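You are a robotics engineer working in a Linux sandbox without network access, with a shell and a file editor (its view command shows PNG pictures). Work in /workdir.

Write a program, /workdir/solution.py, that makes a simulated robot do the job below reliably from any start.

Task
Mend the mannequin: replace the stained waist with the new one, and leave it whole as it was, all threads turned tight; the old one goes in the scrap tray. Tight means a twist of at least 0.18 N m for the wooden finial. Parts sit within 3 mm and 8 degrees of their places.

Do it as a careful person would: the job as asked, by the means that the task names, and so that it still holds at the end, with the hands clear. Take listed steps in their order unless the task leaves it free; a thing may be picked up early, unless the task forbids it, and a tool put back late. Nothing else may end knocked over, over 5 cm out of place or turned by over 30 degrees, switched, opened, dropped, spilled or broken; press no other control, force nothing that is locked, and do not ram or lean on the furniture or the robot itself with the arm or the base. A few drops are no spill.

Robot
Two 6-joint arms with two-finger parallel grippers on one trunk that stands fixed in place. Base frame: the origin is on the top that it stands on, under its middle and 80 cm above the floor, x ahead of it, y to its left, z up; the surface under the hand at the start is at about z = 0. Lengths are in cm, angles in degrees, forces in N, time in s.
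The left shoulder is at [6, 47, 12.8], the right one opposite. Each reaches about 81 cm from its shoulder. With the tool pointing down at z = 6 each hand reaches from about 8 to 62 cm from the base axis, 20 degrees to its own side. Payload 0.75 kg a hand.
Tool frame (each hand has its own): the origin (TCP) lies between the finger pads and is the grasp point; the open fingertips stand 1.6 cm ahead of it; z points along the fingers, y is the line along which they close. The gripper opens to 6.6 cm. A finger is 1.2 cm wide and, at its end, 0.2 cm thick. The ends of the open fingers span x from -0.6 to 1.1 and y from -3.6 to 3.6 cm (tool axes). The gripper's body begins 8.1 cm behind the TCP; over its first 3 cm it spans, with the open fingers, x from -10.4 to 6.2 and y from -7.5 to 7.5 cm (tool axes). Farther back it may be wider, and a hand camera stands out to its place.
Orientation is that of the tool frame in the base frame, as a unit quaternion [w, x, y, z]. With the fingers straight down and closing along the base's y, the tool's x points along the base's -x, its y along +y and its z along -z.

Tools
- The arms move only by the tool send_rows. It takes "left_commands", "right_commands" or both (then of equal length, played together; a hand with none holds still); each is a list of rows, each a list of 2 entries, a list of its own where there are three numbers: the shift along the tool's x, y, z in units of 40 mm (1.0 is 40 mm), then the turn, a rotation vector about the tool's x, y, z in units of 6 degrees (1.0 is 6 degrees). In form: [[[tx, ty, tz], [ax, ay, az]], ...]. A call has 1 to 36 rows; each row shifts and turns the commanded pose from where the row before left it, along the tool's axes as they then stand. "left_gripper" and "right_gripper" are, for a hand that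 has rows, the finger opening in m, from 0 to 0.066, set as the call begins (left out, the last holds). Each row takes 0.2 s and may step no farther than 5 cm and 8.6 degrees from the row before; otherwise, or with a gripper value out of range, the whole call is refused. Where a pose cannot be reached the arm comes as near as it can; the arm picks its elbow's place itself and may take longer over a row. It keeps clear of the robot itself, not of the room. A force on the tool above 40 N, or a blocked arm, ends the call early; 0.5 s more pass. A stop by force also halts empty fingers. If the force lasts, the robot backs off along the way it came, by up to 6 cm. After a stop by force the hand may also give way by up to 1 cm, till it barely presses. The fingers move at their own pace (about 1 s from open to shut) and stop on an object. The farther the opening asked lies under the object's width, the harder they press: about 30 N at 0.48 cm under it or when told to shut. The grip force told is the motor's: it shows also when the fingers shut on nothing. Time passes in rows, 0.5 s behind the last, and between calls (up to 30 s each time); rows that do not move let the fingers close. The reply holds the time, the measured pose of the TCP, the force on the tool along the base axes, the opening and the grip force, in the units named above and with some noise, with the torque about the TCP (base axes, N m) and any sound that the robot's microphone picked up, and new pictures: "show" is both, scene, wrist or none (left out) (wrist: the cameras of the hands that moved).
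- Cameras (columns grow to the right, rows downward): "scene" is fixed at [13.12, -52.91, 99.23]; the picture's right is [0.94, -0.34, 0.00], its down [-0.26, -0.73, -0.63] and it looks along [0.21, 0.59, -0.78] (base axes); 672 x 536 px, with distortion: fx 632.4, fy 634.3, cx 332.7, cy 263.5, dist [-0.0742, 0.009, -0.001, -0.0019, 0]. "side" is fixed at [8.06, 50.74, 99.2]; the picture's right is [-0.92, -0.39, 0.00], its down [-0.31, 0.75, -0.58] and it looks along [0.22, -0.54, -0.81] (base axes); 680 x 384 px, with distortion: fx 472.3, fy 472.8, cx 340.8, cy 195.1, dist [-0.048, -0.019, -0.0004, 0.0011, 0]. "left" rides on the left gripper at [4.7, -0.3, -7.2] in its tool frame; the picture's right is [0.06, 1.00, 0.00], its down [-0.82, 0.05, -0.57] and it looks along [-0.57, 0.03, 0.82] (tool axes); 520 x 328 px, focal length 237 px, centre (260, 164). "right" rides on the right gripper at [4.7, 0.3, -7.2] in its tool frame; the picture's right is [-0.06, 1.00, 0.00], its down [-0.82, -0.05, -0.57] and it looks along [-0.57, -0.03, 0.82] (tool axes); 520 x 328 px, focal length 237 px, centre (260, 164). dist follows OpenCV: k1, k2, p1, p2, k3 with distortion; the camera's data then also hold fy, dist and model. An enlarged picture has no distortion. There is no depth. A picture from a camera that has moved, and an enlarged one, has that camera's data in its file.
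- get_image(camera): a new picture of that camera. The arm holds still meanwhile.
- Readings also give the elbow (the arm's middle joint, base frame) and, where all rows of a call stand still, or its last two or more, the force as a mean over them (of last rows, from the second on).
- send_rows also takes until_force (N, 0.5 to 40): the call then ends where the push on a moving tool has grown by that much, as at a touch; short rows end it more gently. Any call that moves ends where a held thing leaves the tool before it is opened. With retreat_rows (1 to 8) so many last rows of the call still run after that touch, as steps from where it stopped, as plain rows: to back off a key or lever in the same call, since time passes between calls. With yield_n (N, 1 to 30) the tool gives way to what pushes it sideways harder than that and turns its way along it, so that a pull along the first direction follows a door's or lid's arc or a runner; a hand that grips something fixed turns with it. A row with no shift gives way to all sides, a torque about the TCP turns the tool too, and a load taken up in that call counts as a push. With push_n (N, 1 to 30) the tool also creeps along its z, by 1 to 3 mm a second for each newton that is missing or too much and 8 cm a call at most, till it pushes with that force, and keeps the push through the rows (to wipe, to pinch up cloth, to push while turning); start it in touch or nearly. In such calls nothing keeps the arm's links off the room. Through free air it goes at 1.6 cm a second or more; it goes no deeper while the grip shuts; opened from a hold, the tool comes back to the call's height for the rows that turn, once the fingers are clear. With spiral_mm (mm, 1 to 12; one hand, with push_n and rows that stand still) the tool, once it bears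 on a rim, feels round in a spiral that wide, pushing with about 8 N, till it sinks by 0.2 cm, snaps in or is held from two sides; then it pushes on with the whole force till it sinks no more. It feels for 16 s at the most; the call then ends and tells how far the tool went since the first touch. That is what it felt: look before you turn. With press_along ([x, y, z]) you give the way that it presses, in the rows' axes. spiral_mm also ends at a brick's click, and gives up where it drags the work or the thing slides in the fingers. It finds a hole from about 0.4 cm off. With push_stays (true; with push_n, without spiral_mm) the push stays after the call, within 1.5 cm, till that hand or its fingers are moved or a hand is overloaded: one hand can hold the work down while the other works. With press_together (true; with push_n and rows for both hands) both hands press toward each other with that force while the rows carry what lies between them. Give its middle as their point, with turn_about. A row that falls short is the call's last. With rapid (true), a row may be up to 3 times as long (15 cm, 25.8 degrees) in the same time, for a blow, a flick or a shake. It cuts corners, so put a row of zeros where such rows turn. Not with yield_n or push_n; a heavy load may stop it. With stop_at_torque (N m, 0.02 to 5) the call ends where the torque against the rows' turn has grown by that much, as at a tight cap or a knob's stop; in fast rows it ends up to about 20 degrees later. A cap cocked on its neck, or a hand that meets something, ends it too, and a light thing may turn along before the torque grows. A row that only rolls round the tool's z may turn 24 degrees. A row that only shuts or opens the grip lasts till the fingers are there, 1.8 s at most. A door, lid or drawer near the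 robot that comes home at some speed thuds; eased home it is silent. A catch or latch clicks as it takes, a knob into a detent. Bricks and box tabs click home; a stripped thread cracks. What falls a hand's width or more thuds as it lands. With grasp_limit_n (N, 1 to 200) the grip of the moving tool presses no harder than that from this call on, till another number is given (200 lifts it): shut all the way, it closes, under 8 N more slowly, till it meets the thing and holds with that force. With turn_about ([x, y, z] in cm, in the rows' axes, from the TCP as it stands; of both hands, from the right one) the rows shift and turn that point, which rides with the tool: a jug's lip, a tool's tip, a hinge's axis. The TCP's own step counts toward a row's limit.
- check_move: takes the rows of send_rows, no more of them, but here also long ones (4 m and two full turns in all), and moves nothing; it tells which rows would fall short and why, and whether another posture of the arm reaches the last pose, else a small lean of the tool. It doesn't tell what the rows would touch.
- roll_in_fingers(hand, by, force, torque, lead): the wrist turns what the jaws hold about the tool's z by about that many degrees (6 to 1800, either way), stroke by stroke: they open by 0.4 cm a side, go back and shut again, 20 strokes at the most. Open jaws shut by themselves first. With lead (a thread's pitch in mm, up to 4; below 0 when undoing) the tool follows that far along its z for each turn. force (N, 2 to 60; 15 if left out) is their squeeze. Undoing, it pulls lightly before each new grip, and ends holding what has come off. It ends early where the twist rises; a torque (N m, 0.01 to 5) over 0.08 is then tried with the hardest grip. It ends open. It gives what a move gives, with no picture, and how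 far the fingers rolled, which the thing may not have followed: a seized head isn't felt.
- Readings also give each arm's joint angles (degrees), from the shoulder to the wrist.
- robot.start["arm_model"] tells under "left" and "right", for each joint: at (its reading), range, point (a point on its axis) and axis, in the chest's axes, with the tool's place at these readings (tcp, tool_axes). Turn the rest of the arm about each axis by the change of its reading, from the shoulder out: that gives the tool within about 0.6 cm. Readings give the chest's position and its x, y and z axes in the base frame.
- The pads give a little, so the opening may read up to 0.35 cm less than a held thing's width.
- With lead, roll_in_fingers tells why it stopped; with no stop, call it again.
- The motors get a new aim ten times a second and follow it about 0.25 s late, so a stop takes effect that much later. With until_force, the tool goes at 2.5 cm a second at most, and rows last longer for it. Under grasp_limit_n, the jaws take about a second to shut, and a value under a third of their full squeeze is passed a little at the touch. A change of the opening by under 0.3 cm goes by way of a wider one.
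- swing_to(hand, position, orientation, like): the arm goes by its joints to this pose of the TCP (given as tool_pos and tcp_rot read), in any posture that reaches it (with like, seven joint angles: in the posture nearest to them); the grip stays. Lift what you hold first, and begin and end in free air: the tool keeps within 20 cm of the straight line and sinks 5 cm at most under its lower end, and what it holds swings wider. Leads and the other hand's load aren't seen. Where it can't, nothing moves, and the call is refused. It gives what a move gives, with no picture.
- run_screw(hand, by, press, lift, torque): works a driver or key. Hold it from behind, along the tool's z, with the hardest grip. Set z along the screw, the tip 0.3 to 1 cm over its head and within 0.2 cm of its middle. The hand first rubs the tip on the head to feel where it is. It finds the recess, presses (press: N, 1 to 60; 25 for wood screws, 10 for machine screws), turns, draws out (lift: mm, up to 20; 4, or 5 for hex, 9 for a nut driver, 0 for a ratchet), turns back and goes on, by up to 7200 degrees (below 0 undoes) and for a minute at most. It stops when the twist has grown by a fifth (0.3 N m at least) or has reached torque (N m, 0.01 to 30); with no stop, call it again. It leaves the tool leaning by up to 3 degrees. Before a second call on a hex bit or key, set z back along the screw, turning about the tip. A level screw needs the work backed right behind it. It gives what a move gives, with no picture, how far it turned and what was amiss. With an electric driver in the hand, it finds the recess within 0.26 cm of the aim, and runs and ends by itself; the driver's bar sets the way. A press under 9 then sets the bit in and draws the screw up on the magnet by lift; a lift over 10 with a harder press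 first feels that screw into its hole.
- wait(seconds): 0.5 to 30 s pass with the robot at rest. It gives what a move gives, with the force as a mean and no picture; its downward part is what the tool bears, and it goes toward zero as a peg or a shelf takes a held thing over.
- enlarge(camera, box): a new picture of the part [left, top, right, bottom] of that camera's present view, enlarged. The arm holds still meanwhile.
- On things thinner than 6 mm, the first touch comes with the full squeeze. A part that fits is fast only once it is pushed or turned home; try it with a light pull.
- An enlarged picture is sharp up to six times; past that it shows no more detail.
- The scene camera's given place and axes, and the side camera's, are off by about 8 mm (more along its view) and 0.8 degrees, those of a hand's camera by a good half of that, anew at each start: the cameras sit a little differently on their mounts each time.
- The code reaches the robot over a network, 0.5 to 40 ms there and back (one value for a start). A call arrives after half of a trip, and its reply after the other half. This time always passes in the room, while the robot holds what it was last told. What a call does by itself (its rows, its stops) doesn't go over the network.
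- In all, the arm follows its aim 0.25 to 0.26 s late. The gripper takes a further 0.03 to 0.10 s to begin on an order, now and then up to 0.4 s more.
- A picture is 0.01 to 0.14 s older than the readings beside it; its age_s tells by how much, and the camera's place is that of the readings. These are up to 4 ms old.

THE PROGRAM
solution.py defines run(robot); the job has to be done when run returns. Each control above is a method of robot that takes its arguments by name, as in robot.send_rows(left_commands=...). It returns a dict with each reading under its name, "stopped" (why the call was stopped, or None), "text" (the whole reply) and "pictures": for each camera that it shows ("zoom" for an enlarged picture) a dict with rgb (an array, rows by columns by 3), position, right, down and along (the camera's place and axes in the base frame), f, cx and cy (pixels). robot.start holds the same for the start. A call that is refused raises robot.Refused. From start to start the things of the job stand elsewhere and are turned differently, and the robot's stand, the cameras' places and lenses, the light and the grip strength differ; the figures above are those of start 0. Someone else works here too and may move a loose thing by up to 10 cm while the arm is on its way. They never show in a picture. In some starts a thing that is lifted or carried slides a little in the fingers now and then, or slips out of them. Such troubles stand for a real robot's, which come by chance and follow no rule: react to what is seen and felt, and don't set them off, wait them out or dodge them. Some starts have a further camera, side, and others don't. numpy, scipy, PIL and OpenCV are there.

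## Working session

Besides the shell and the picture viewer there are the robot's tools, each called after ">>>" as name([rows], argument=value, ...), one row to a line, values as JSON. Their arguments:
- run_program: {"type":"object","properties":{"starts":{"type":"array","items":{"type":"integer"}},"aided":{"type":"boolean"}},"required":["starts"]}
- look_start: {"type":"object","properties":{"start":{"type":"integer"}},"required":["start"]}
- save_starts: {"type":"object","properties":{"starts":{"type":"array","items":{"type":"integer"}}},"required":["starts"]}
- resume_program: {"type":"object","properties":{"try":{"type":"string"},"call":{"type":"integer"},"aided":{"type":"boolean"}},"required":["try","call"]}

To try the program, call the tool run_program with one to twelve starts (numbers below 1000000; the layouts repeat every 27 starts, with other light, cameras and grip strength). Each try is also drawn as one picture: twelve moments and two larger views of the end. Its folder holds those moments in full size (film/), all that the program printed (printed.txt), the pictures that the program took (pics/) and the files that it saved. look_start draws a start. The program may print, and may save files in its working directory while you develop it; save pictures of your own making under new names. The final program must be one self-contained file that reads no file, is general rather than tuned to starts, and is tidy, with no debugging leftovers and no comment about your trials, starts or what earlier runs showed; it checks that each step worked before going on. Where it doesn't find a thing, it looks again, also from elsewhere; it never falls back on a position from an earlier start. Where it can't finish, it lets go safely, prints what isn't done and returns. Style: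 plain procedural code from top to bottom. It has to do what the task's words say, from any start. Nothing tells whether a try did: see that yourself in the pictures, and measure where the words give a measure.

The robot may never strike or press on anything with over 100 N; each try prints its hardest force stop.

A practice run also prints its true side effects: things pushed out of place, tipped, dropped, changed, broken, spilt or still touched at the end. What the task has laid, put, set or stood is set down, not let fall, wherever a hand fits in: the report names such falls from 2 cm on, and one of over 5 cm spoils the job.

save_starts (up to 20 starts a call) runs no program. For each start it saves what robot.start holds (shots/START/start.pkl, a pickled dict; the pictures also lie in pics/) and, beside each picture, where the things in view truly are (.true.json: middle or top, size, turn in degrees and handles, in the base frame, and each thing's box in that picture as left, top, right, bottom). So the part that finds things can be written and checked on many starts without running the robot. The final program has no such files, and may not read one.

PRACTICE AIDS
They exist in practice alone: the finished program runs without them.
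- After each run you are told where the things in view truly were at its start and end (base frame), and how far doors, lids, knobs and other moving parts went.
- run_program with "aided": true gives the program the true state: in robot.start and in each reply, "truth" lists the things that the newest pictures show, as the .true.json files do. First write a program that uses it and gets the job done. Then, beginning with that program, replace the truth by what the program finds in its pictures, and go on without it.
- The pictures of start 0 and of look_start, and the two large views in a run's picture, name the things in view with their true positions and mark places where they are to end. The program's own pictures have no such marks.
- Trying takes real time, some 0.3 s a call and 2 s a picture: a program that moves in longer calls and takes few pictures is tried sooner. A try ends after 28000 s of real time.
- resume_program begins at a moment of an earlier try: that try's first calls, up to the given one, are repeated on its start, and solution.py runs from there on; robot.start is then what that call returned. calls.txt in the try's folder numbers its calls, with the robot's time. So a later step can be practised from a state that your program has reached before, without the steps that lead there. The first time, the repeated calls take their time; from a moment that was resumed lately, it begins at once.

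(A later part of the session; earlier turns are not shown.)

```bash
cd /workdir; cat dev/p6_look.py
```

```text
# ---------------------------------------------------------------- looking

CAMERAS = {}  # for each fixed camera, the correction to its given pose
POOR, FAIR, GOOD = 0.3, 0.42, 0.55  # shares of a thing's lines that a picture shows
FLIP = upright(0, 0, 0, 180)
LOOSE = ["tray", "stained waist", "new waist", "bust", "shoulder", "neck", "finial"]


def middle_of(name):
    return (14 if name == "stand" else SHAPES[name]["size"][2] / 2) * UP


def in_hand(hand):
    """The fingers and what they hold, as solids that may hide other things."""
    arm, tool = ARMS[hand], tool_of(hand)
    held = [(SHAPES[arm["held"][0]], tool @ arm["held"][1])] if arm["held"] else []
    return [({"opening": arm["opening"]}, tool)] + held


def take_view(robot, camera):
    view = view_of(note(robot.get_image(camera=camera))["pictures"][camera])
    if camera in ARMS:
        view["frame"], view["white"] = tool_of(camera) @ ARMS[camera]["mount"], ARMS[camera]["white"]
    else:
        view["frame"] = CAMERAS[camera] @ view["frame"]
        view["white"] = table_white(view)
    return view


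def enlarged(robot, camera, view, point, radius):
    """A closer picture of what lies round a point of the camera's view."""
    middle, half = project(view, point), max(45, radius * pixels_per_cm(view, point))
    corners = np.clip([middle - half, middle + half], 0, view["size"])
    picture = robot.enlarge(camera=camera, box=[int(value) for value in corners.ravel()])["pictures"]["zoom"]
    return {**view_of(picture), "white": view["white"], "frame": view["frame"]}


def calibrate(robot, hand):
    """Finds how the hand's camera sits on its mount, from where it shows the fingers against the table."""
    arm, side = ARMS[hand], SIDE[hand]
    for place, bearing in (([24, 38 * side, 33], -25), ([30, 40 * side, 35], -40), ([20, 40 * side, 35], -10)):
        travel(robot, hand, tool_pose(place, bearing * side, 0))
        view = {**take_view(robot, hand), "frame": arm["mount"]}
        frame, score, _ = locate([view], [(fingers(arm["opening"]), np.eye(4))], [np.eye(4)],
                                 [0.35, 0.35, 0.35, 0.3, 0.3, 0.3], arm["mount"][:3, 3], tries=25)
        if score > 0.75:
            arm["mount"] = inverse(frame) @ arm["mount"]
            return
    raise Setback("the " + hand + " camera does not show its fingers")


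def likely_places(view, name):
    """The places on the table where the view shows a patch of a thing's colour and size, the best first."""
    known = np.zeros(view["size"][::-1], np.uint8)
    for shape, frame in solids(name):
        if "rings" in shape:
            pixels = project(view, carry(frame, skin(shape) * [1.1, 1.1, 1])).round().astype(np.int32)
            cv2.fillConvexPoly(known, cv2.convexHull(pixels), 1)
    circle = np.array([turn([0, 0, angle])[:, 0] for angle in range(0, 360, 15)])
    far_side = np.outer(circle @ (TABLE.mean(0) - view["frame"][:3, 3]) > 0, UP)
    worth = []
    for shape, place in body_of(name):
        if "colour" in shape:
            length, depth, height = shape["size"]
            colours = colour_map(view, shape["colour"]) * (1 - known)
            worth.append(0)
            for radius, weight in ((0.4 * depth, 0.3), (0.85 * depth, 0.7), (length + 0.6, -0.7)):
                pixels = project(view, TABLE[:, None] + carry(place, radius * circle + height * far_side))
                worth[-1] += weight * (sample(colours, pixels) * in_picture(view, pixels)).mean(1)
    worth, places = cv2.GaussianBlur(np.mean(worth, 0).reshape(TABLE_GRID), (0, 0), 0.8).ravel(), []
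    while worth.max() > 0.15 and len(places) < 4:
        places.append(TABLE[np.argmax(worth)])
        worth[np.linalg.norm(TABLE - places[-1], axis=1) < length + 3] = 0
    return places


def faced_by_tape(view, name, frame):
    """The pose with its front where the black tape is; None unless the view shows the tape or the plain back."""
    frame = frame @ FLIP if carry(inverse(frame), view["frame"][:3, 3])[1] > 0 else frame
    points, directions, kinds, _ = body_lines(view, body_of(name), frame, solids(name))
    tape = kinds == TAPE
    if tape.sum() < 8:
        return None
    pixels, tangents = line_pixels(view, frame, points[tape], directions[tape])
    scale = pixels_per_cm(view, carry(frame, middle_of(name)))
    offsets, normals, strength = line_evidence(view, pixels, tangents, kinds[tape], scale, int(0.3 * scale) + 2)
    if np.median(strength.max(1)) > 0.7:
        return frame
    cloth = sample(colour_map(view, "cloth"), pixels[:, None] + offsets[:, None] * normals[:, None])
    return frame @ FLIP if np.median(cloth, 0).min() > 0.5 else None


def find_front(robot, name):
    """Looks at a broad side of a thing with a hand's camera, to tell its front from its back."""
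    frame, middle = THINGS[name], carry(THINGS[name], middle_of(name))
    hand, tool = best_pose(SIDE, [backed(tool_pose(middle, yaw_of(frame) + side + aside, lean), 14)
                                  for aside in (0, 35, -35) for lean in (40, 20) for side in (90, -90)])
    make_room_for(robot, hand)
    travel(robot, hand, tool)
    view = take_view(robot, hand)
    seen, score, _ = locate([view], body_of(name), [frame], [1.2, 1.2, 1, 3, 3, 5], middle_of(name),
                            solids(name) + in_hand(hand))
    faced = faced_by_tape(view, name, seen) if score > POOR else None
    if faced is None:
        raise Setback("the front of the " + name + " cannot be told from its back")
    if faced[:3, 0] @ frame[:3, 0] < 0:
        THINGS[name] = frame @ FLIP


def spot(robot, camera, name, tilts):
    """Searches a camera's view for a thing that is tipped by one of the tilts; gives a score, its pose and the view."""
    view, best = take_view(robot, camera), (0, None, None)
    radius, play = {"stand": (18, 1.2), "tray": (14, 2)}.get(name, (8.5, 1))
    for place in likely_places(view, name):
        close = enlarged(robot, camera, view, place + middle_of(name), radius)
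        for tilt in tilts:
            yaws = [0] if name == "finial" and not tilt else range(0, 180 if name == "tray" else 360, 15)
            priors = [upright(*place, yaw) @ (tipped(name, tilt) if tilt else np.eye(4)) for yaw in yaws]
            loll = 1 if tilt % 180 == 0 else 6
            frame, score, _ = locate([close], body_of(name), priors, [play, play, 0.6, loll, loll, 6], middle_of(name),
                                     solids(name), tries=4, rivals=4)
            best = max(best, (score, frame, close), key=lambda entry: entry[0])
        if best[0] > GOOD:
            break
    return best


def find(robot, name):
    """Searches the table for a thing: with the fixed cameras, then from above with the hands' cameras."""
    overviews = [(hand, tool_pose([x, 18 * side, 38], bearing * side, 5))
                 for x, bearing in ((22, -30), (38, -75)) for hand, side in SIDE.items()]
    tilts = {"stand": [0], "tray": [0], "finial": [0, 90], "shoulder": [0, 108, -108, 180]}.get(name, [0, 94, -94, 180])
    best = (0, None, None)
    for camera, tool in [(camera, None) for camera in CAMERAS] + overviews:
        if best[0] > (GOOD if tool is None else FAIR):
            break
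        make_room_for(robot, camera)
        if tool is not None:
            travel(robot, camera, tool)
        best = max(best, spot(robot, camera, name, tilts), key=lambda entry: entry[0])
    score, frame, close = best
    if score < 0.36:
        raise Setback("the " + name + " is nowhere to be seen")
    if not has_fallen(frame):
        faced = frame if name in ("tray", "finial", "stained waist") else faced_by_tape(close, name, frame)
        frame = levelled(frame if faced is None else faced, middle_of(name))
    lowest = carry(frame, skin(SHAPES[name]))[:, 2].min() if name in SEAT else frame[2, 3]
    sight = carry(frame, middle_of(name)) - close["frame"][:3, 3]
    THINGS[name] = shifted(frame, sight * (np.clip(lowest, 0, 1 if name in SEAT else 0) - lowest) / sight[2])
    if not has_fallen(frame) and faced is None:
        find_front(robot, name)


def register_cameras(robot):
    """Corrects the fixed cameras' poses so that they all show the stand in the same place."""
    for camera in CAMERAS:
        stand = THINGS["stand"]
        close = enlarged(robot, camera, take_view(robot, camera), carry(stand, middle_of("stand")), 18)
        seen, score, _ = locate([close], body_of("stand"), [stand], [1.5, 1.5, 1.5, 0.6, 0.6, 1], middle_of("stand"))
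        if score > POOR:
            CAMERAS[camera] = stand @ inverse(seen) @ CAMERAS[camera]


def bare_table(robot):
    """For each place on the table, how far round it the fixed cameras show nothing but the bare top."""
    make_room_for(robot, None)
    bare = np.zeros(len(TABLE), bool)
    for camera in CAMERAS:
        view = take_view(robot, camera)
        pixels, eye = project(view, TABLE[None]), view["frame"][:3, 3]
        shown = in_picture(view, pixels[0])
        for hand, arm in ARMS.items():
            points, radii = arm_balls(hand, arm["joints"])
            shown &= np.all(np.linalg.norm(np.cross(unit(TABLE - eye)[:, None], points - eye), axis=-1) > radii + 1, 1)
        bare |= shown & (sample(cv2.medianBlur(colour_map(view, "bare"), 5), pixels)[0] > 0.4)
    grid = np.pad(bare.reshape(TABLE_GRID), 1).astype(np.uint8)
    return cv2.distanceTransform(grid, cv2.DIST_L2, 5)[1:-1, 1:-1].ravel()


def look_at_stand(robot, hand, without=None):
    """Corrects the arm's error from where its camera shows the mannequin, but for one part; gives the view."""
    arm, stand, view, tool = ARMS[hand], THINGS["stand"], take_view(robot, hand), tool_of(hand)
    slopes = np.stack([offset(tool_of(hand, 0.01 * axis), tool) / 0.01 for axis in np.eye(9)], 1)
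    doubt = arm["doubt"] + np.diag(ERROR_DRIFT ** 2)
    expected = slopes @ doubt @ slopes.T
    spread = np.sqrt(np.diag(expected)) + np.repeat([0.2, 0.6], 3)
    body = body_of("stand", without)
    others = solids("stand") + in_hand(hand) + ([(SHAPES[without], frame_of(without))] if without else [])
    seen, score, noise = locate([view], body, [stand], spread, carry(inverse(stand), tool[:3, 3]), others)
    if POOR < score < 0.5 and spread[:3].max() < 1:
        elsewhere, better, _ = locate([view], body, [stand], [2.5, 2.5, 0.3, 1, 1, 8], middle_of("stand"), others,
                                      tries=80)
        if better > score + 0.04 and gap(elsewhere, seen)[0] > 1:
            raise Setback("the mannequin has been moved")
    if score <= POOR:
        raise Setback("the mannequin is not where it was")
    gain = doubt @ slopes.T @ np.linalg.inv(expected + noise + np.diag(np.repeat([0.03, 0.2], 3) ** 2))
    arm["error"] = arm["error"] + gain @ offset(stand @ inverse(seen) @ tool, tool)
    arm["doubt"] = doubt - gain @ slopes @ doubt
    view["frame"] = stand @ inverse(seen) @ view["frame"]
    return view


def measure_height(robot, hand, name):
    """Measures how high a part sits on the post; gives its height above its seat."""
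    view = look_at_stand(robot, hand, name)
    seen, score, _ = locate([view], body_of(name), [frame_of(name)], [0.06, 0.06, 0.4, 0.7, 0.7, 2], middle_of(name),
                            solids(name) + in_hand(hand))
    if score < FAIR:
        forget(name)
        raise Setback("the " + name + " is not where it was on the post")
    STACK[name] = seen[2, 3] - THINGS["stand"][2, 3]
    return STACK[name] - SEAT[name]


def look_at(robot, hand, name, spread=0.8):
    """Brings the hand's knowledge of a thing's pose up to date."""
    if name in STACK:
        look_at_stand(robot, hand)
        return
    view = take_view(robot, hand)
    seen, score, _ = locate([view], body_of(name), [THINGS[name]], np.array([1, 1, 0.8, 2, 2, 6]) * spread,
                            middle_of(name), solids(name) + in_hand(hand))
    if score < FAIR or abs(tilt_of(seen) - tilt_of(THINGS[name])) > 8:
        forget(name)
        raise Setback("the " + name + " is not where it was")
    THINGS[name] = seen if has_fallen(seen) else levelled(seen, middle_of(name))


def look_in_hand(robot, hand):
    """Measures how the held part sits between the fingers, where it may have slid or swung."""
    arm = ARMS[hand]
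    name, place = arm["held"]
    view, pivot = {**take_view(robot, hand), "frame": arm["mount"]}, carry(inverse(place), PAD)
    others = [({"opening": arm["opening"]}, np.eye(4))]
    best = locate([view], body_of(name), [place], [0.3, 0.1, 0.3, 1.5, 4, 1.5], pivot, others)
    if best[1] < GOOD:
        swung = [stepped(place, np.array([0, 0, 0, 0, angle, 0]), PAD) for angle in range(-45, 46, 15)]
        wide = locate([view], body_of(name), swung, [0.8, 0.15, 0.8, 2, 6, 2], pivot, others, tries=12, rivals=5)
        best = max(best, wide, key=lambda fit: fit[1])
    if best[1] < FAIR or arm["opening"] < 1:
        raise Setback("the " + name + " is not in the hand")
    arm["held"] = name, best[0]


def acquaint(robot, hand):
    """Lets the arm learn its error by looking at the mannequin from two sides, first from afar."""
    arm, place = ARMS[hand], THINGS["stand"][:3, 3]
    arm["doubt"], looks = np.diag(ERROR_SPREAD ** 2), 0
    make_room_for(robot, hand)
    for side, asides in ((1, (35, 50, 20)), (-1, (35, 50, 20)), (1, (0, 15, -15)), (-1, (65, 50, 80))):
        bearings = heading(place - shoulder_of(hand)) + side * np.array(asides)
        distance, height, leans = (10, 22, (32, 45, 20)) if looks else (15, 27, (20, 10, 32))
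        tools = [tool_pose(place + turn([0, 0, bearing]) @ [-distance, 0, height], bearing, lean)
                 for lean in leans for bearing in bearings]
        try:
            travel(robot, hand, best_pose([hand], tools)[1])
            look_at_stand(robot, hand)
            looks += 1
        except Setback:
            continue
        if looks == 2:
            return
    raise Setback("the " + hand + " camera does not show the mannequin")


def find_stand(robot):
    """Finds the stand, and brings the cameras and the arms into agreement about its place."""
    before = THINGS.get("stand")
    find(robot, "stand")
    if before is None:
        register_cameras(robot)
    elif np.all(gap(THINGS["stand"], before) < [1, 4]):
        THINGS["stand"] = before
    for hand in SIDE:
        acquaint(robot, hand)


def find_on_post(robot, name):
    """Looks whether a part is on the post, above the others."""
    top = max(height + SHAPES[part]["size"][2] for part, height in STACK.items())
    if name not in SEAT or abs(top - SEAT[name]) > 1:
        return False
    priors = [shifted(THINGS["stand"], height * UP) for height in np.arange(SEAT[name], POST_TOP, 0.8)]
    for camera in CAMERAS:
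        close = enlarged(robot, camera, take_view(robot, camera), carry(THINGS["stand"], 20 * UP), 13)
        seen, score, _ = locate([close], body_of(name), priors, [0.2, 0.2, 0.3, 1, 1, 2], middle_of(name), solids(),
                                tries=4)
        if score > FAIR and np.linalg.norm(seen[:2, 3] - THINGS["stand"][:2, 3]) < 0.8:
            STACK[name] = seen[2, 3] - THINGS["stand"][2, 3]
            return True
    return False


def sits_backward(robot, name):
    """Whether the fixed cameras agree that a section on the post has its front to the back."""
    verdicts = []
    for camera in CAMERAS:
        close = enlarged(robot, camera, take_view(robot, camera), carry(frame_of(name), middle_of(name)), 8.5)
        seen, score, _ = locate([close], body_of("stand"), [THINGS["stand"]], [0.4, 0.4, 0.4, 0.6, 0.6, 1],
                                middle_of("stand"))
        faced = faced_by_tape(close, name, seen @ pose(STACK[name] * UP)) if score > POOR else None
        verdicts += [] if faced is None else [faced[:3, 0] @ seen[:3, 0] < 0]
    return bool(verdicts) and all(verdicts)


def take_stock(robot):
    """Searches for all that is missing from its place; gives the map of the bare table."""
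    bare = bare_table(robot)
    for name in LOOSE:
        if name in THINGS and bare[np.argmin(np.linalg.norm(TABLE - THINGS[name][:3, 3], axis=1))] > 1.1:
            forget(name)
    for name in LOOSE:
        if name not in THINGS and name not in STACK and not find_on_post(robot, name):
            find(robot, name)
    return bare
```

```bash
cd /workdir; cat dev/p7_job.py
```

```text
# ---------------------------------------------------------------- taking and setting parts

GRIP_FORCE, LOOSE_GRIP = 20, 6
PECKS = [(0.12, 0), (0.26, 0), (0, 0), (0.12, 0.16), (0.12, -0.16), (0.4, 0), (-0.14, 0),
         (0.26, 0.12), (0.26, -0.12), (0, 0.12), (0, -0.12), (0.12, 0.32), (0.12, -0.32)]


def approach(robot, hand, name, grip):
    """Brings the open fingers round a part, looking at it on the way."""
    make_room_for(robot, hand)
    travel(robot, hand, backed(frame_of(name) @ grip, HOVER))
    look_at(robot, hand, name)
    if not usable([(hand, 1, grip)], frame_of(name), obstacles(name)):
        raise Setback("the " + name + " has to be taken from another side")
    for distance in (HOVER - 1, 3.5):
        glide(robot, hand, backed(frame_of(name) @ grip, distance))
    look_at(robot, hand, name, 0.3)
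    settle(robot, hand, frame_of(name) @ grip, 1)


def grasp(robot, hand, name, force):
    """Shuts the fingers on a part; gives its pose in the tool's frame, midway between them."""
    place = inverse(tool_of(hand)) @ frame_of(name)
    line = PAD + np.outer(np.arange(-4, 4, 0.02), [0, 1, 0])
    inside = line[contains(SHAPES[name], carry(inverse(place), line), 0), 1]
    set_grip(robot, hand, 0, force)
    if not len(inside) or abs(ARMS[hand]["opening"] - np.ptp(inside)) > 0.7:
        forget(name)
        raise Setback("the fingers did not close on the " + name)
    return shifted(place, [0, -inside.mean(), 0])


def holding(hand, frame):
    """The tool's pose that puts the held part at this pose."""
    return frame @ inverse(ARMS[hand]["held"][1])


def part_pose(hand):
    return tool_of(hand) @ ARMS[hand]["held"][1]


def lift(robot, hand):
    """Draws the held part straight up, off the post or the table."""
    frame = part_pose(hand)
    if over_post(frame) and tilt_of(frame) < 8:
        frame = upright(*THINGS["stand"][:2, 3], frame[2, 3], yaw_of(frame))
    if raised(frame)[2, 3] > frame[2, 3] + 1:
        for higher in [shifted(frame, UP)] + between(shifted(frame, UP), raised(frame), 4):
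            glide(robot, hand, holding(hand, higher), 0.8)


def take_up(robot, hand, name):
    """Grips the part that is between the fingers and lifts it."""
    ARMS[hand]["held"] = name, grasp(robot, hand, name, GRIP_FORCE)
    forget(name)
    lift(robot, hand)
    look_in_hand(robot, hand)


def lower(robot, hand, goal, heights, limit=5):
    """Lowers the held part through these heights above the goal till it bears on something with that force.

    Gives the height that it came to and whether it bears."""
    arm, pushes = ARMS[hand], []
    for height in heights:
        sag = arm["sag"]
        glide(robot, hand, holding(hand, shifted(goal, height * UP)), 0.8)
        push, lag = arm["force"][2], part_pose(hand)[2, 3] - goal[2, 3] - height
        if pushes and lag > (0.15 if push > np.median(pushes) + limit else 0.09 * max(limit, 5)):
            arm["sag"] = sag
            send(robot, hand, [shifted(arm["aim"], lag * UP)])
            return height + lag, True
        pushes.append(push)
    return part_pose(hand)[2, 3] - goal[2, 3], False


def draw_back(robot, hand):
    tool = tool_of(hand)
    for opening, distance in ((min(FULLY_OPEN, ARMS[hand]["opening"] + 1.6), 2.5), (FULLY_OPEN, HOVER)):
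        set_grip(robot, hand, opening)
        glide(robot, hand, backed(tool, distance))


def release(robot, hand):
    """Lets go of the held part where it stands and draws the hand back."""
    name, frame = ARMS[hand]["held"][0], part_pose(hand)
    if over_post(frame):
        STACK[name] = frame[2, 3] - THINGS["stand"][2, 3]
    elif not has_fallen(frame):
        THINGS[name] = levelled(frame, middle_of(name))
    ARMS[hand]["held"] = None
    draw_back(robot, hand)


def put_down(robot, hand, goal):
    """Sets the held part on the table or in the tray."""
    name = ARMS[hand]["held"][0]
    travel(robot, hand, holding(hand, raised(goal)))
    look_in_hand(robot, hand)
    height, _ = lower(robot, hand, goal, np.r_[6, np.arange(4.6, 1, -0.7), np.arange(0.7, -1.8, -0.4)])
    if height > 1.2:
        raise Setback("something is in the way of the " + name)
    release(robot, hand)
    if name in THINGS:
        look_at(robot, hand, name)


def sight_post(robot, hand, goal):
    """Looks at the post past the held part, from the one side and from the other."""
    above = holding(hand, raised(goal))
    along, across = unit(above[:3, 2] * [1, 1, 0]), above[:3, 1]
    for side in (1, -1):
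        ways = [(7, 8.5 * side), (3, 7 * side), (0, 6.5 * side), (5, -8 * side)]
        travel(robot, hand, best_pose([hand], [shifted(above, aside * across - back * along - UP) for back, aside in ways])[1])
        look_at_stand(robot, hand)


def thread_on(robot, hand, goal):
    """Tries the held part on the stud, here and there, till it goes over it; gives its height above the goal."""
    name, entry = ARMS[hand]["held"][0], POST_TOP - goal[2, 3]
    sight_post(robot, hand, goal)
    travel(robot, hand, holding(hand, raised(goal)))
    along, across = unit(tool_of(hand)[:3, 2] * [1, 1, 0]), tool_of(hand)[:3, 1]
    for ahead, aside in PECKS:
        look_in_hand(robot, hand)
        if name == "finial":
            glide(robot, hand, holding(hand, shifted(goal, (entry + 2) * UP)))
            look_at_stand(robot, hand)
        heights = entry + np.array([1.3, 0.7, 0.3, 0, -0.25, -0.5])
        height, _ = lower(robot, hand, shifted(goal, ahead * along + aside * across), heights, 4)
        if height < entry - 0.28:
            return height
        glide(robot, hand, holding(hand, raised(goal)))
    raise Setback("the " + name + " does not go onto the post")


def put_on_post(robot, hand, goal):
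    """Guides the held part down the post to its seat; where it jams, it is eased back and held more loosely."""
    name = ARMS[hand]["held"][0]
    height = thread_on(robot, hand, goal)
    for _ in range(4):
        steps = height - np.r_[0.5:3:0.5, 3.5:16:1]
        height, jammed = lower(robot, hand, goal, steps[steps > 0.7], 11)
        if not jammed or height < 1.5:
            break
        height = min(height + 1.2, POST_TOP - 0.4 - goal[2, 3])
        glide(robot, hand, holding(hand, shifted(goal, height * UP)), 0.4, learn=False)
        set_grip(robot, hand, 0, LOOSE_GRIP)
        look_in_hand(robot, hand)
    else:
        raise Setback("the " + name + " jams on the post")
    lower(robot, hand, goal, np.arange(height - 0.3, -0.3 if name == "finial" else -0.6, -0.3))
    release(robot, hand)
    if abs(measure_height(robot, hand, name) + SEAT[name] - goal[2, 3]) < 0.3:
        STACK[name] = goal[2, 3]


def move(robot, name, goals, bare):
    """Takes a part to one of the goals, or to a place on the table from where it can go on."""
    (hand, _, grip), goal = plan_righting(name, bare) if has_fallen(frame_of(name)) else plan_leg(name, goals, bare)
    approach(robot, hand, name, grip)
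    take_up(robot, hand, name)
    (put_on_post if over_post(goal) else put_down)(robot, hand, goal)


def put_aside(robot, hand):
    """Sets the held part down on a free place of the table, upright if the grip allows it."""
    lift(robot, hand)
    frame = part_pose(hand)
    rest(robot, hand)
    (name, place), bare = ARMS[hand]["held"], bare_table(robot)
    for tilt in (0, 30, -30, 90, -90, 180):
        rating, _, goal = plan_parking(name, [(hand, 1, inverse(place))], [], frame[:3, 3], bare, tipped(name, tilt))
        if rating:
            return put_down(robot, hand, goal)
    raise Setback("there is no place for the " + name)


# ---------------------------------------------------------------- the finial's thread

THREAD_LENGTH = 0.6
TURNING_OPEN = 4.6
LIGHT_GRIP, HARD_GRIP = 10, 200
SEATED_TORQUE, TIGHT_TORQUE = 0.12, 0.25


def finial_grip(bearing):
    return tool_pose(frame_of("finial")[:3, 3] + GRIP_HEIGHT["finial"] * UP, bearing, 20)


def reach_for_finial(robot):
    """Brings the hand that can swing round the finial best to it; gives the hand, its bearing and half its swing."""
    choices, blocks = [], obstacles("finial")
    for hand in SIDE:
        middle = heading(THINGS["stand"][:3, 3] - shoulder_of(hand))
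        for half in range(20, 66, 5):
            tools = [finial_grip(middle + share * half) for share in (-1, -0.5, 0, 0.5, 1)]
            rating = ease(hand, tools + [backed(tools[2], HOVER)], blocks)
            choices.append((min(rating, 8) * half + rating, hand, middle, half))
    rating, hand, middle, half = max(choices)
    if rating == 0:
        raise Setback("the finial cannot be reached")
    approach(robot, hand, "finial", inverse(frame_of("finial")) @ finial_grip(middle))
    return hand, middle, half


def sweep(robot, hand, start, end, step=7, rise=0, **options):
    """Swings the hand round the finial's axis."""
    bearings = np.linspace(start, end, int(np.ceil(abs(end - start) / step)) + 1)[1:]
    path = [posture_for(hand, shifted(finial_grip(bearing), rise * UP)) for bearing in bearings]
    return follow(robot, hand, path, **options)


def take_hold(robot, hand, bearing, force):
    """Swings the open fingers round the finial to this bearing and shuts them."""
    now = bearing + wrap(heading(tool_of(hand)[:3, 2]) - bearing)
    if abs(now - bearing) > 5:
        expect_free(sweep(robot, hand, now, bearing))
    if gap(tool_of(hand), finial_grip(bearing))[0] > 0.2:
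        glide(robot, hand, finial_grip(bearing), learn=False)
    grasp(robot, hand, "finial", force)


def stroke(robot, hand, start, end, force, **options):
    """Turns the finial once and lets go, bearing down on it when it goes on; tells whether the torque ended it."""
    take_hold(robot, hand, start, force)
    rise = tool_of(hand)[2, 3] - finial_grip(start)[2, 3] - (0.25 if end < start else 0)
    stopped = sweep(robot, hand, start, end, 3 if force == HARD_GRIP else 7, rise, learn=False, **options)
    set_grip(robot, hand, TURNING_OPEN)
    if stopped and "torque" not in stopped:
        expect_free(stopped)
    return bool(stopped)


def comes_off(robot, hand, bearing):
    """Tries with a light pull whether the finial has left its thread; if so, it stays in the fingers."""
    take_hold(robot, hand, bearing, 4)
    start, height = tool_of(hand), STACK["finial"]
    glide(robot, hand, shifted(start, 0.5 * UP), 0.3)
    STACK["finial"] += 0.3
    if measure_height(robot, hand, "finial") > height - SEAT["finial"] + 0.2:
        return True
    glide(robot, hand, start, 0.3)
    set_grip(robot, hand, TURNING_OPEN)
    STACK["finial"] = height
    return False


def unscrew(robot):
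    """Turns the finial out of its thread and sets it aside."""
    hand, middle, half = reach_for_finial(robot)
    before, rise = 0, measure_height(robot, hand, "finial")
    for batch in range(14):
        if rise < THREAD_LENGTH / 2 and (batch == 0 or rise < before + 0.04):
            stroke(robot, hand, middle - 20, middle + 20, HARD_GRIP)
        for _ in range(4 if rise < THREAD_LENGTH - 0.1 else 2):
            stroke(robot, hand, middle - half, middle + half, LIGHT_GRIP)
        before, rise = rise, measure_height(robot, hand, "finial")
        if rise > THREAD_LENGTH - 0.08 and comes_off(robot, hand, middle):
            take_up(robot, hand, "finial")
            put_aside(robot, hand)
            return
    raise Setback("the finial does not come off")


def screw_on(robot):
    """Turns the finial down its thread, then tightens it till two strokes in a row end on the torque."""
    hand, middle, half = reach_for_finial(robot)
    rises = [measure_height(robot, hand, "finial")]
    for _ in range(30):
        stopped = any(stroke(robot, hand, middle + half, middle - half, LIGHT_GRIP, stop_at_torque=SEATED_TORQUE)
                      for _ in range(2))
        rises.append(measure_height(robot, hand, "finial"))
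        stalled = len(rises) > 3 and rises[-1] > rises[-4] - 0.06
        if rises[-1] < 0.15 and (stopped or stalled):
            break
    else:
        raise Setback("the finial does not go down its thread")
    stops = []
    while stops[-2:] != [True, True]:
        if len(stops) == 16:
            raise Setback("the finial does not get tight")
        stops.append(stroke(robot, hand, middle + 20, middle - 20, HARD_GRIP, stop_at_torque=TIGHT_TORQUE))
        measure_height(robot, hand, "finial")
    draw_back(robot, hand)


# ---------------------------------------------------------------- the job

def survey(robot, _):
    for hand in SIDE:
        set_grip(robot, hand, FULLY_OPEN)
        calibrate(robot, hand)
    find_stand(robot)
    take_stock(robot)


def take_off(robot, name):
    if name == "finial" and name in STACK:
        unscrew(robot)
    elif name in STACK:
        move(robot, name, [], take_stock(robot))


def scrap(robot, name):
    for _ in range(6):
        forget("tray")
        bare = take_stock(robot)
        if np.all(np.abs(carry(inverse(THINGS["tray"]) @ frame_of(name), middle_of(name))) < [5.5, 4, 3.8]):
            return
        move(robot, name, [THINGS["tray"] @ upright(0, 0, 0.4, yaw) for yaw in range(0, 360, 30)], bare)
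    raise Setback("the " + name + " does not get into the tray")


def put_on(robot, name):
    height, yaws = (SEAT[name] + THREAD_LENGTH, range(0, 360, 15)) if name == "finial" else (SEAT[name], [0])
    for _ in range(7):
        bare = take_stock(robot)
        if STACK.get(name, np.inf) > height + 0.3:
            move(robot, name, [THINGS["stand"] @ upright(0, 0, height, yaw) for yaw in yaws], bare)
        elif name == "finial":
            return screw_on(robot)
        elif sits_backward(robot, name):
            move(robot, name, [], bare)
            THINGS[name] = THINGS[name] @ FLIP
            find_front(robot, name)
        else:
            return None
    raise Setback("the " + name + " does not get onto its seat")


def free_hands(robot):
    """Sets down what the hands hold and takes them aside."""
    note(robot.wait(seconds=3))
    for hand, arm in ARMS.items():
        if arm["held"] and arm["opening"] > 1:
            frame = part_pose(hand)
            seated = over_post(frame) and frame[2, 3] < min(SEAT[arm["held"][0]] + 1.5, POST_TOP - 0.2)
            (release if seated else put_aside)(robot, hand)
        arm["held"] = None
        if room(hand, arm["joints"], obstacles()) < 2:
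            draw_back(robot, hand)
        set_grip(robot, hand, FULLY_OPEN)
        if tool_of(hand)[2, 3] < 12:
            follow(robot, hand, [posture_for(hand, tool) for tool in between(tool_of(hand), shifted(tool_of(hand), 8 * UP), 2)])
    make_room_for(robot, None)


def let_go(robot):
    """Frees the hands at the end; a part for which there is no better place is set down where it is."""
    for attempt in range(4):
        try:
            for hand, arm in ARMS.items():
                if arm["held"] and attempt > 1:
                    frame = part_pose(hand)
                    lower(robot, hand, frame, -np.arange(0.5, frame[2, 3] + 2, 0.5))
                    release(robot, hand)
            return free_hands(robot)
        except (Setback, robot.Refused):
            continue


def persist(robot, step, name):
    """Does a step; after a setback it frees the hands, looks for everything anew and tries again.

    Gives the last setback if the step cannot be done."""
    for attempt in range(6):
        try:
            if attempt:
                free_hands(robot)
            if attempt and step is not survey:
                find_stand(robot)
                take_stock(robot)
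            step(robot, name)
            return None
        except (Setback, robot.Refused) as setback:
            trouble = str(setback)
    return trouble


def run(robot):
    STACK.update({name: height for name, height in SEAT.items() if name != "new waist"})
    CAMERAS.update({camera: np.eye(4) for camera in ("scene", "side") if camera in robot.start["pictures"]})
    set_up_arms(robot)
    steps = [(survey, "table", "look over")]
    steps += [(take_off, name, "take off") for name in ("finial", "neck", "shoulder", "bust")]
    steps += [(scrap, "stained waist", "scrap")]
    steps += [(put_on, name, "put on") for name in ("new waist", "bust", "shoulder", "neck", "finial")]
    steps += [(scrap, "stained waist", "check on")]
    for index, (step, name, _) in enumerate(steps):
        trouble = persist(robot, step, name)
        if trouble:
            let_go(robot)
            print(f"Stopped, as {trouble}. Not done:", ", ".join(f"{verb} the {what}" for _, what, verb in steps[index:]))
            return
    print("The mannequin is mended.")
```

```bash
cd /workdir; cat dev/x.py; echo ------; cat dev/mock.py; echo ------; cat dev/vis.py; echo -----; cat dev/state.py
```

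```text
import pickle,time,sys,traceback
np.set_printoptions(precision=2, suppress=True, linewidth=200)
TRUTH={'t':0}; LOG=[]; CALLS=[0]; OUT=open('log.txt','w'); PICS=[0]
def say(*a): print('[%d t%.0f]'%(CALLS[0],TRUTH['t']),*a,file=OUT,flush=True)
NAMES={'mannequin stand':'stand','hip section':'hip','stained waist':'stained waist','waist':'new waist','bust section':'bust','shoulder section':'shoulder','neck section':'neck','wooden finial':'finial','scrap tray':'tray','spare part board':'board'}
def absorb(r):
    if 't' in r: TRUTH['t']=r['t']
    t=r.get('truth')
    if isinstance(t,dict): t=t['things']
    for e in t or []:
        if 'centre' in e and e['name'] in NAMES:
            n=NAMES[e['name']]; o=TRUTH.get(n)
            if any(A['held'] and A['held'][0]==n for A in ARMS.values()): HELD[n]=CALLS[0]
            if o and o['when']>HELD.get(n,-1) and (np.linalg.norm(np.subtract(o['centre'],e['centre']))>1 or abs(o['tilt']-e['tilt'])>10 or n!='finial' and abs(wrap(o['yaw']-e['yaw']))>6): say('   MOVED',n,'since',o['when'],o['centre'],o['yaw'],'->',e['centre'],e['yaw'],'tilt',e['tilt'])
            TRUTH[n]=dict(e,when=CALLS[0])
    for A in ARMS.values():
        if A['held']: HELD[A['held'][0]]=CALLS[0]+1
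    if r.get('stopped') or 'out of reach' in r.get('text',''): say('   STOPPED',r.get('stopped'),[l for l in r['text'].split('\n') if 'sound' in l or 'reach' in l or 'hear' in l])
    else:
        for l in r.get('text','').split('\n'):
            if any(w in l for w in('sound','thud','click','crack','heard')): say('   >>',l)
    return r
HELD={}; SB=[]
def _init(s,m):
    Exception.__init__(s,m); say('SETBACK',m,[f.name for f in traceback.extract_stack()[:-1] if 'solution' in f.filename and f.name not in('g','run','_run','persist')]); SB.append(m)
    pickle.dump({'log':[],'arms':ARMS,'things':THINGS,'stack':STACK,'cameras':CAMERAS},open('sb%d.pkl'%CALLS[0],'wb'))
Setback.__init__=_init
class Spy:
    def __init__(s,r): s.r=r; s.start=r.start; s.Refused=r.Refused; absorb(r.start)
    def __getattr__(s,n):
        def f(**k): CALLS[0]+=1; return absorb(getattr(s.r,n)(**k))
        return f
def tell(*names): return ' | '.join('%s%s %s y%s t%s'%(n,'' if TRUTH[n]['when']>=CALLS[0]-1 else '(old)',TRUTH[n]['centre'],TRUTH[n]['yaw'],TRUTH[n]['tilt']) for n in names if n in TRUTH)
def keep(view,tag,**kw): LOG.append(dict(tag=tag,call=CALLS[0],view={k:(v if k!='rgb' else (v-20).astype(np.uint8)) for k,v in view.items() if k!='planes'},**kw))
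def save(): pickle.dump({'log':LOG,'arms':ARMS,'things':THINGS,'stack':STACK,'cameras':CAMERAS},open('log.pkl','wb'))
_locate=locate
def locate(views,body,priors,spread,pivot,others=(),**k):
    t=time.process_time(); r=_locate(views,body,priors,spread,pivot,others,**k); f=sys._getframe(1); tag=f.f_code.co_name; L=f.f_locals
    pr=min(priors,key=lambda p:gap(p,r[0])[1]); pv=np.array(pivot,float); name=L.get('name','stand'); who=L.get('hand',L.get('camera'))
    say('   #%d'%len(LOG),tag,who,name,'%.2f'%r[1],carry(r[0],pv)-carry(pr,pv),offset(r[0],pr)[3:].round(1),'%.1fs'%(time.process_time()-t),tell(name) if tag!='look_at_stand' else tell('stand'))
    keep(views[0],tag,body=body,prior=pr,priors=priors,seen=r[0],score=r[1],others=others,spread=spread,pivot=pv,name=name,who=who,truth=dict(TRUTH),joints=ARMS[who]['joints'] if who in ARMS else None)
    return r
_glide=glide
def glide(robot,hand,goal,*a,**k):
    try: _glide(robot,hand,goal,*a,**k)
    finally:
        A=ARMS[hand]; say('      glide',sys._getframe(1).f_code.co_name,'z%.1f'%goal[2,3],offset(tool_of(hand),goal)[:3],'%.1f'%gap(tool_of(hand),goal)[1],'F',A['force'],'g',A['opening'])
def _traced(name,show=lambda a,r:r):
    f=globals()[name]
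    def g(*a,**k):
        r=f(*a,**k); say(name,*[x for x in a if isinstance(x,str)],'->',show(a,r)); return r
    globals()[name]=g
_traced('find',lambda a,r:(THINGS[a[1]][:3,3],round(yaw_of(THINGS[a[1]])),tell(a[1])))
_traced('plan_leg',lambda a,r:(r[0][0],round(np.degrees(np.arccos(-r[0][2][2,2]))),r[1][:3,3],round(yaw_of(r[1]))))
_traced('grasp',lambda a,r:ARMS[a[1]]['opening'])
_traced('acquaint',lambda a,r:ARMS[a[1]]['error'])
_traced('faced_by_tape',lambda a,r:None if r is None else round(yaw_of(r)))
_traced('stroke',lambda a,r:(r,a[4],round(a[3]-a[2])))
_traced('measure_height',lambda a,r:(round(r,2),tell(a[2],'stand')))
_traced('lower',lambda a,r:(round(r[0],2),r[1]))
for _n in('comes_off','reach_for_finial','find_on_post','thread_on'): _traced(_n)
_sweep=sweep
def sweep(robot,hand,start,end,*a,**k):
    r=_sweep(robot,hand,start,end,*a,**k); A=ARMS[hand]
    if a: say('      sweep',round(wrap(heading(tool_of(hand)[:3,2])-start)),'t6 %.2f'%(A['torque']@A['read'][:3,2]),'Tz',A['torque'][2],'F',A['force'],'g',A['opening'],'rise %.2f'%a[1],offset(tool_of(hand),finial_grip(heading(tool_of(hand)[:3,2])))[:3])
    return r
_persist=persist
def persist(robot,step,name):
    pickle.dump({'log':[],'arms':ARMS,'things':THINGS,'stack':STACK,'cameras':CAMERAS},open('st%d.pkl'%CALLS[0],'wb'))
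    say('STEP',step.__name__,name); return _persist(robot,step,name)
_run=run
def run(robot):
    try: _run(Spy(robot))
    except Exception: say(traceback.format_exc()); print(traceback.format_exc()[-300:])
    print(len(SB),'setbacks:',*dict.fromkeys(SB),sep=' | '); save()
------
# kinematic dry run of the planner over the layouts
import sys; sys.path.insert(0,'/workdir/dev')
__file__='/workdir/dev/vis.py'; exec(open(__file__).read())
import time,traceback
exec(compile(open('/workdir/dev/p7_job.py').read(),'p7','exec'))
N=[0]; O=[]
def follow(robot,hand,path,learn=True,**kw):
    if any(j is None for j in path): return 'out of reach'
    if min(map(leeway,path))<-6: print('   LIMIT',hand,min(path,key=leeway))
    ARMS[hand]['joints']=path[-1]; N[0]+=len(path)+6
    if 'stop_at_torque' in kw: return 'torque'
def set_grip(*a,**k): pass
_forget=forget
def forget(n):
    if n!='tray': _forget(n)
def grasp(*a): pass
def look_at(*a): pass
def look_in_hand(*a): pass
def look_at_stand(*a): pass
def comes_off(robot,hand,b): take_hold(robot,hand,b,4); return True
def measure_height(robot,hand,name):
    if sys._getframe(1).f_code.co_name=='unscrew': STACK[name]=25.4
    if sys._getframe(1).f_code.co_name=='screw_on': STACK[name]=24.8
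    return STACK[name]-SEAT[name]
def lower(robot,hand,goal,heights,limit=0):
    if not len(heights): return .3,False
    h=max(0,heights[-1]); glide(robot,hand,holding(hand,shifted(goal,h*UP))); return h,h==0
_plan_leg=plan_leg
def plan_leg(name,goals,bare):
    t=time.time(); (hand,lean,grip),goal=r=_plan_leg(name,goals,bare); e0=usable([(hand,lean,grip)],frame_of(name),obstacles(name))[0][0]; e1=usable([(hand,lean,grip)],goal,obstacles(name))[0][0]
    O.append('%s:%s%d(%d,%d)'%(name[:3],hand[0],round(np.degrees(np.arccos(-grip[2,2]))),e0,e1)+('' if over_post(goal) else '@%d,%d'%tuple(goal[:2,3]))+('[%.0fs]'%(time.time()-t) if time.time()-t>3 else '')); return r
_travel=travel
def travel(robot,hand,goal):
    t=time.time(); _travel(robot,hand,goal)
    if time.time()-t>2: O.append('{%.0fs}'%(time.time()-t))
def one(i,seed=0):
    global bare_table,take_stock
    s,T=shot(i); g=np.random.default_rng(i+100*seed); THINGS.clear(); STACK.clear(); STACK.update({n:z for n,z in SEAT.items() if n!='new waist'}); O.clear()
    for h in SIDE: ARMS[h]={'joints':joints_for(h,pose(s[h+'_tool_pos'],q2R(s[h+'_tcp_rot']))),'error':np.r_[g.normal(size=6)*[1,1,1,2,1.5,2],0,0,0],'held':None,'barred':[]}
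    for h in SIDE: travel(None,h,tool_pose([24,38*SIDE[h],33],-25*SIDE[h],0))
    make_room_for(None,None)
    for n,tn in(('stand','mannequin stand'),('tray','scrap tray'),('new waist','waist')):
        c=T[tn]['centre']; THINGS[n]=upright(c[0],c[1],c[2]-2 if n=='new waist' else 0,T[tn]['yaw'])
    b=T.get('spare part board',{'centre':[36,-15]})['centre']
    def bare_table(robot):
        make_room_for(None,None)
        bare=~((abs(TABLE[:,0]-b[0])<6.5)&(abs(TABLE[:,1]-b[1])<7.5))&(distances(TABLE+.5*UP,obstacles())>1)&(TABLE[:,1]>-33)
        bare&=distances(TABLE+.5*UP,(inverse(THINGS['tray'])[None],np.array([[7.5,6,2]])))>0
        v=view_of(s['pictures']['scene'])
        if seed: bare&=~hidden(TABLE,v['frame'][:3,3],solids())&in_picture(v,project(v,TABLE))
        return cv2.distanceTransform(np.pad(bare.reshape(TABLE_GRID),1).astype(np.uint8),cv2.DIST_L2,5)[1:-1,1:-1].ravel()
    take_stock=bare_table
    def shove(name):
        for _ in range(100):
            a=g.uniform(0,6.3); F=shifted(THINGS[name],g.uniform(4,10)*np.array([np.cos(a),np.sin(a),0]))@upright(0,0,0,g.uniform(-30,30))
            if distances(F[None,:3,3]+UP*.5,obstacles(name))[0]>SHAPES[name]['size'][0]+.5 and 14<F[0,3]<52: THINGS[name]=F; return
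    t=time.time()
    try:
        for h in SIDE: acquaint(None,h)
        for n in('finial','neck','shoulder','bust'): take_off(None,n)
        O.append('fin@%d,%d'%tuple(THINGS['finial'][:2,3]))
        scrap(None,'stained waist')
        for n in('new waist','bust','shoulder','neck','finial'):
            if seed and g.random()<(.7 if n=='new waist' else .2): shove(n); O.append('*')
            put_on(None,n)
        make_room_for(None,None)
    except Setback as e: O.append('FAILED '+str(e)+' '+str([f.name for f in traceback.extract_tb(e.__traceback__)][1:]))
    print(i,N[0],'%.0fs'%(time.time()-t),*O,flush=True); N[0]=0
if __name__=='__main__':
    for i in range(int(sys.argv[1]),int(sys.argv[2])): one(i,int(sys.argv[3]) if len(sys.argv)>3 else 0)
------
import os
_d=os.path.dirname('/workdir/dev/vis.py')
for _f in ('p0_head','p1_shapes','p2_vision','p3_kin','p4_motion','p5_plan','p6_look'): exec(compile(open(f'{_d}/{_f}.py').read(),_f,'exec'))
import sys; sys.path.insert(0,_d); sys.path.insert(0,_d+'/..')
from off import load
from mont import mont
import pickle,json,glob
np.set_printoptions(precision=2, suppress=True, linewidth=170)
def draw(view,body,frame,others=(),im=None,k=1):
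    if im is None: im=cv2.resize((view['rgb'][:,:,::-1]-20).astype(np.uint8),None,fx=k,fy=k,interpolation=cv2.INTER_CUBIC)
    p,d,kd,_=body_lines(view,body,frame,others)
    for u,c in zip(project(view,carry(frame,p)),kd):
        cv2.circle(im,tuple(np.round(((u+.5)*k-.5)*16).astype(int)),14,[(0,255,0),(255,255,0),(255,0,255),(0,0,255)][c],-1,cv2.LINE_AA,4)
    return im
def whole(names=("base","hip","waist","bust","shoulder","neck","finial")): return [(SHAPES[n],pose([0,0,FOOT[n]])) for n in names]
def q2R(q): return Rotation.from_quat([q[1],q[2],q[3],q[0]]).as_matrix()
def shot(i):
    s=pickle.load(open(f'{_d}/../shots/{i}/start.pkl','rb')); T={}
    for c in ['scene','side','left','right']:
        for t in json.load(open(f'{_d}/../shots/{i}/pics/000_{c}.true.json'))['things']:
            if 'centre' in t: T.setdefault(t['name'],t)
    return s,T
def whole(names=("base","hip","stained","bust","shoulder","neck","finial")): return [(SHAPES[n],pose([0,0,FOOT[n]])) for n in names]
def rview(run,name,cam=None):
    """picture of a run, with the white of its camera"""
    v=view_of(load(f'{_d}/../runs/{run}/pics/{name}.png'))
    if cam is None:
        cam=name.split('_')[1]
        if cam=='zoom':
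            cs={c:load(f'{_d}/../runs/{run}/pics/000_{c}.png') for c in('scene','side') if os.path.exists(f'{_d}/../runs/{run}/pics/000_{c}.png')}
            m=[c for c in cs if np.linalg.norm(cs[c]['position']-v['frame'][:3,3])<.1]
            cam=m[0] if m else 'right'
    v['white']=table_white(view_of(load(f'{_d}/../runs/{run}/pics/000_{cam}.png'))); v['cam']=cam
    return v

def thaw(v):
    v=dict(v); rgb=v['rgb'].astype(np.float32)+(20 if v['rgb'].dtype==np.uint8 else 0); v['rgb']=rgb; v['planes']=np.log(rgb)@PLANES; return v
-----
# usage: python3 dev/state.py RUN  -> dev/st.py with the run's last state embedded
import pickle,sys,base64
d=pickle.load(open(f'/workdir/runs/{sys.argv[1]}/log.pkl','rb')); d.pop('log')
open('/workdir/dev/st.py','w').write("import base64\ndef restore(robot):\n    d=pickle.loads(base64.b64decode(%r))\n    ARMS.update(d['arms']); THINGS.update(d['things']); STACK.update(d['stack']); CAMERAS.update(d['cameras']); note(robot.start)\n"%base64.b64encode(pickle.dumps(d)))
```

```bash
cd /workdir; sed -i 's/^def grasp(\*a): pass/def grasp(robot,hand,name,force): return inverse(tool_of(hand)) @ frame_of(name)\ndef sits_backward(*a): return False/' dev/mock.py; (timeout 550 python3 dev/mock.py 0 14 > /tmp/m1.txt 2>&1 &) ; timeout 550 python3 dev/mock.py 14 27 > /tmp/m2.txt 2>&1; sleep 5; cat /tmp/m1.txt /tmp/m2.txt | cut -c1-330
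```

```text
Traceback (most recent call last):
  File "/workdir/dev/mock.py", line 71, in <module>
    for i in range(int(sys.argv[1]),int(sys.argv[2])): one(i,int(sys.argv[3]) if len(sys.argv)>3 else 0)
                                                       ~~~^^^^^^^^^^^^^^^^^^^^^^^^^^^^^^^^^^^^^^^^^^^^^^
  File "/workdir/dev/mock.py", line 61, in one
    for n in('finial','neck','shoulder','bust'): take_off(None,n)
                                                 ~~~~~~~~^^^^^^^^
  File "p7", line 301, in take_off
  File "p7", line 262, in unscrew
  File "p7", line 176, in put_aside
  File "p7", line 104, in put_down
  File "p7", line 93, in release
  File "p7", line 80, in draw_back
KeyError: 'opening'
Traceback (most recent call last):
  File "/workdir/dev/mock.py", line 71, in <module>
    for i in range(int(sys.argv[1]),int(sys.argv[2])): one(i,int(sys.argv[3]) if len(sys.argv)>3 else 0)
                                                       ~~~^^^^^^^^^^^^^^^^^^^^^^^^^^^^^^^^^^^^^^^^^^^^^^
  File "/workdir/dev/mock.py", line 61, in one
    for n in('finial','neck','shoulder','bust'): take_off(None,n)
                                                 ~~~~~~~~^^^^^^^^
  File "p7", line 301, in take_off
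  File "p7", line 262, in unscrew
  File "p7", line 176, in put_aside
  File "p7", line 104, in put_down
  File "p7", line 93, in release
  File "p7", line 80, in draw_back
KeyError: 'opening'
```

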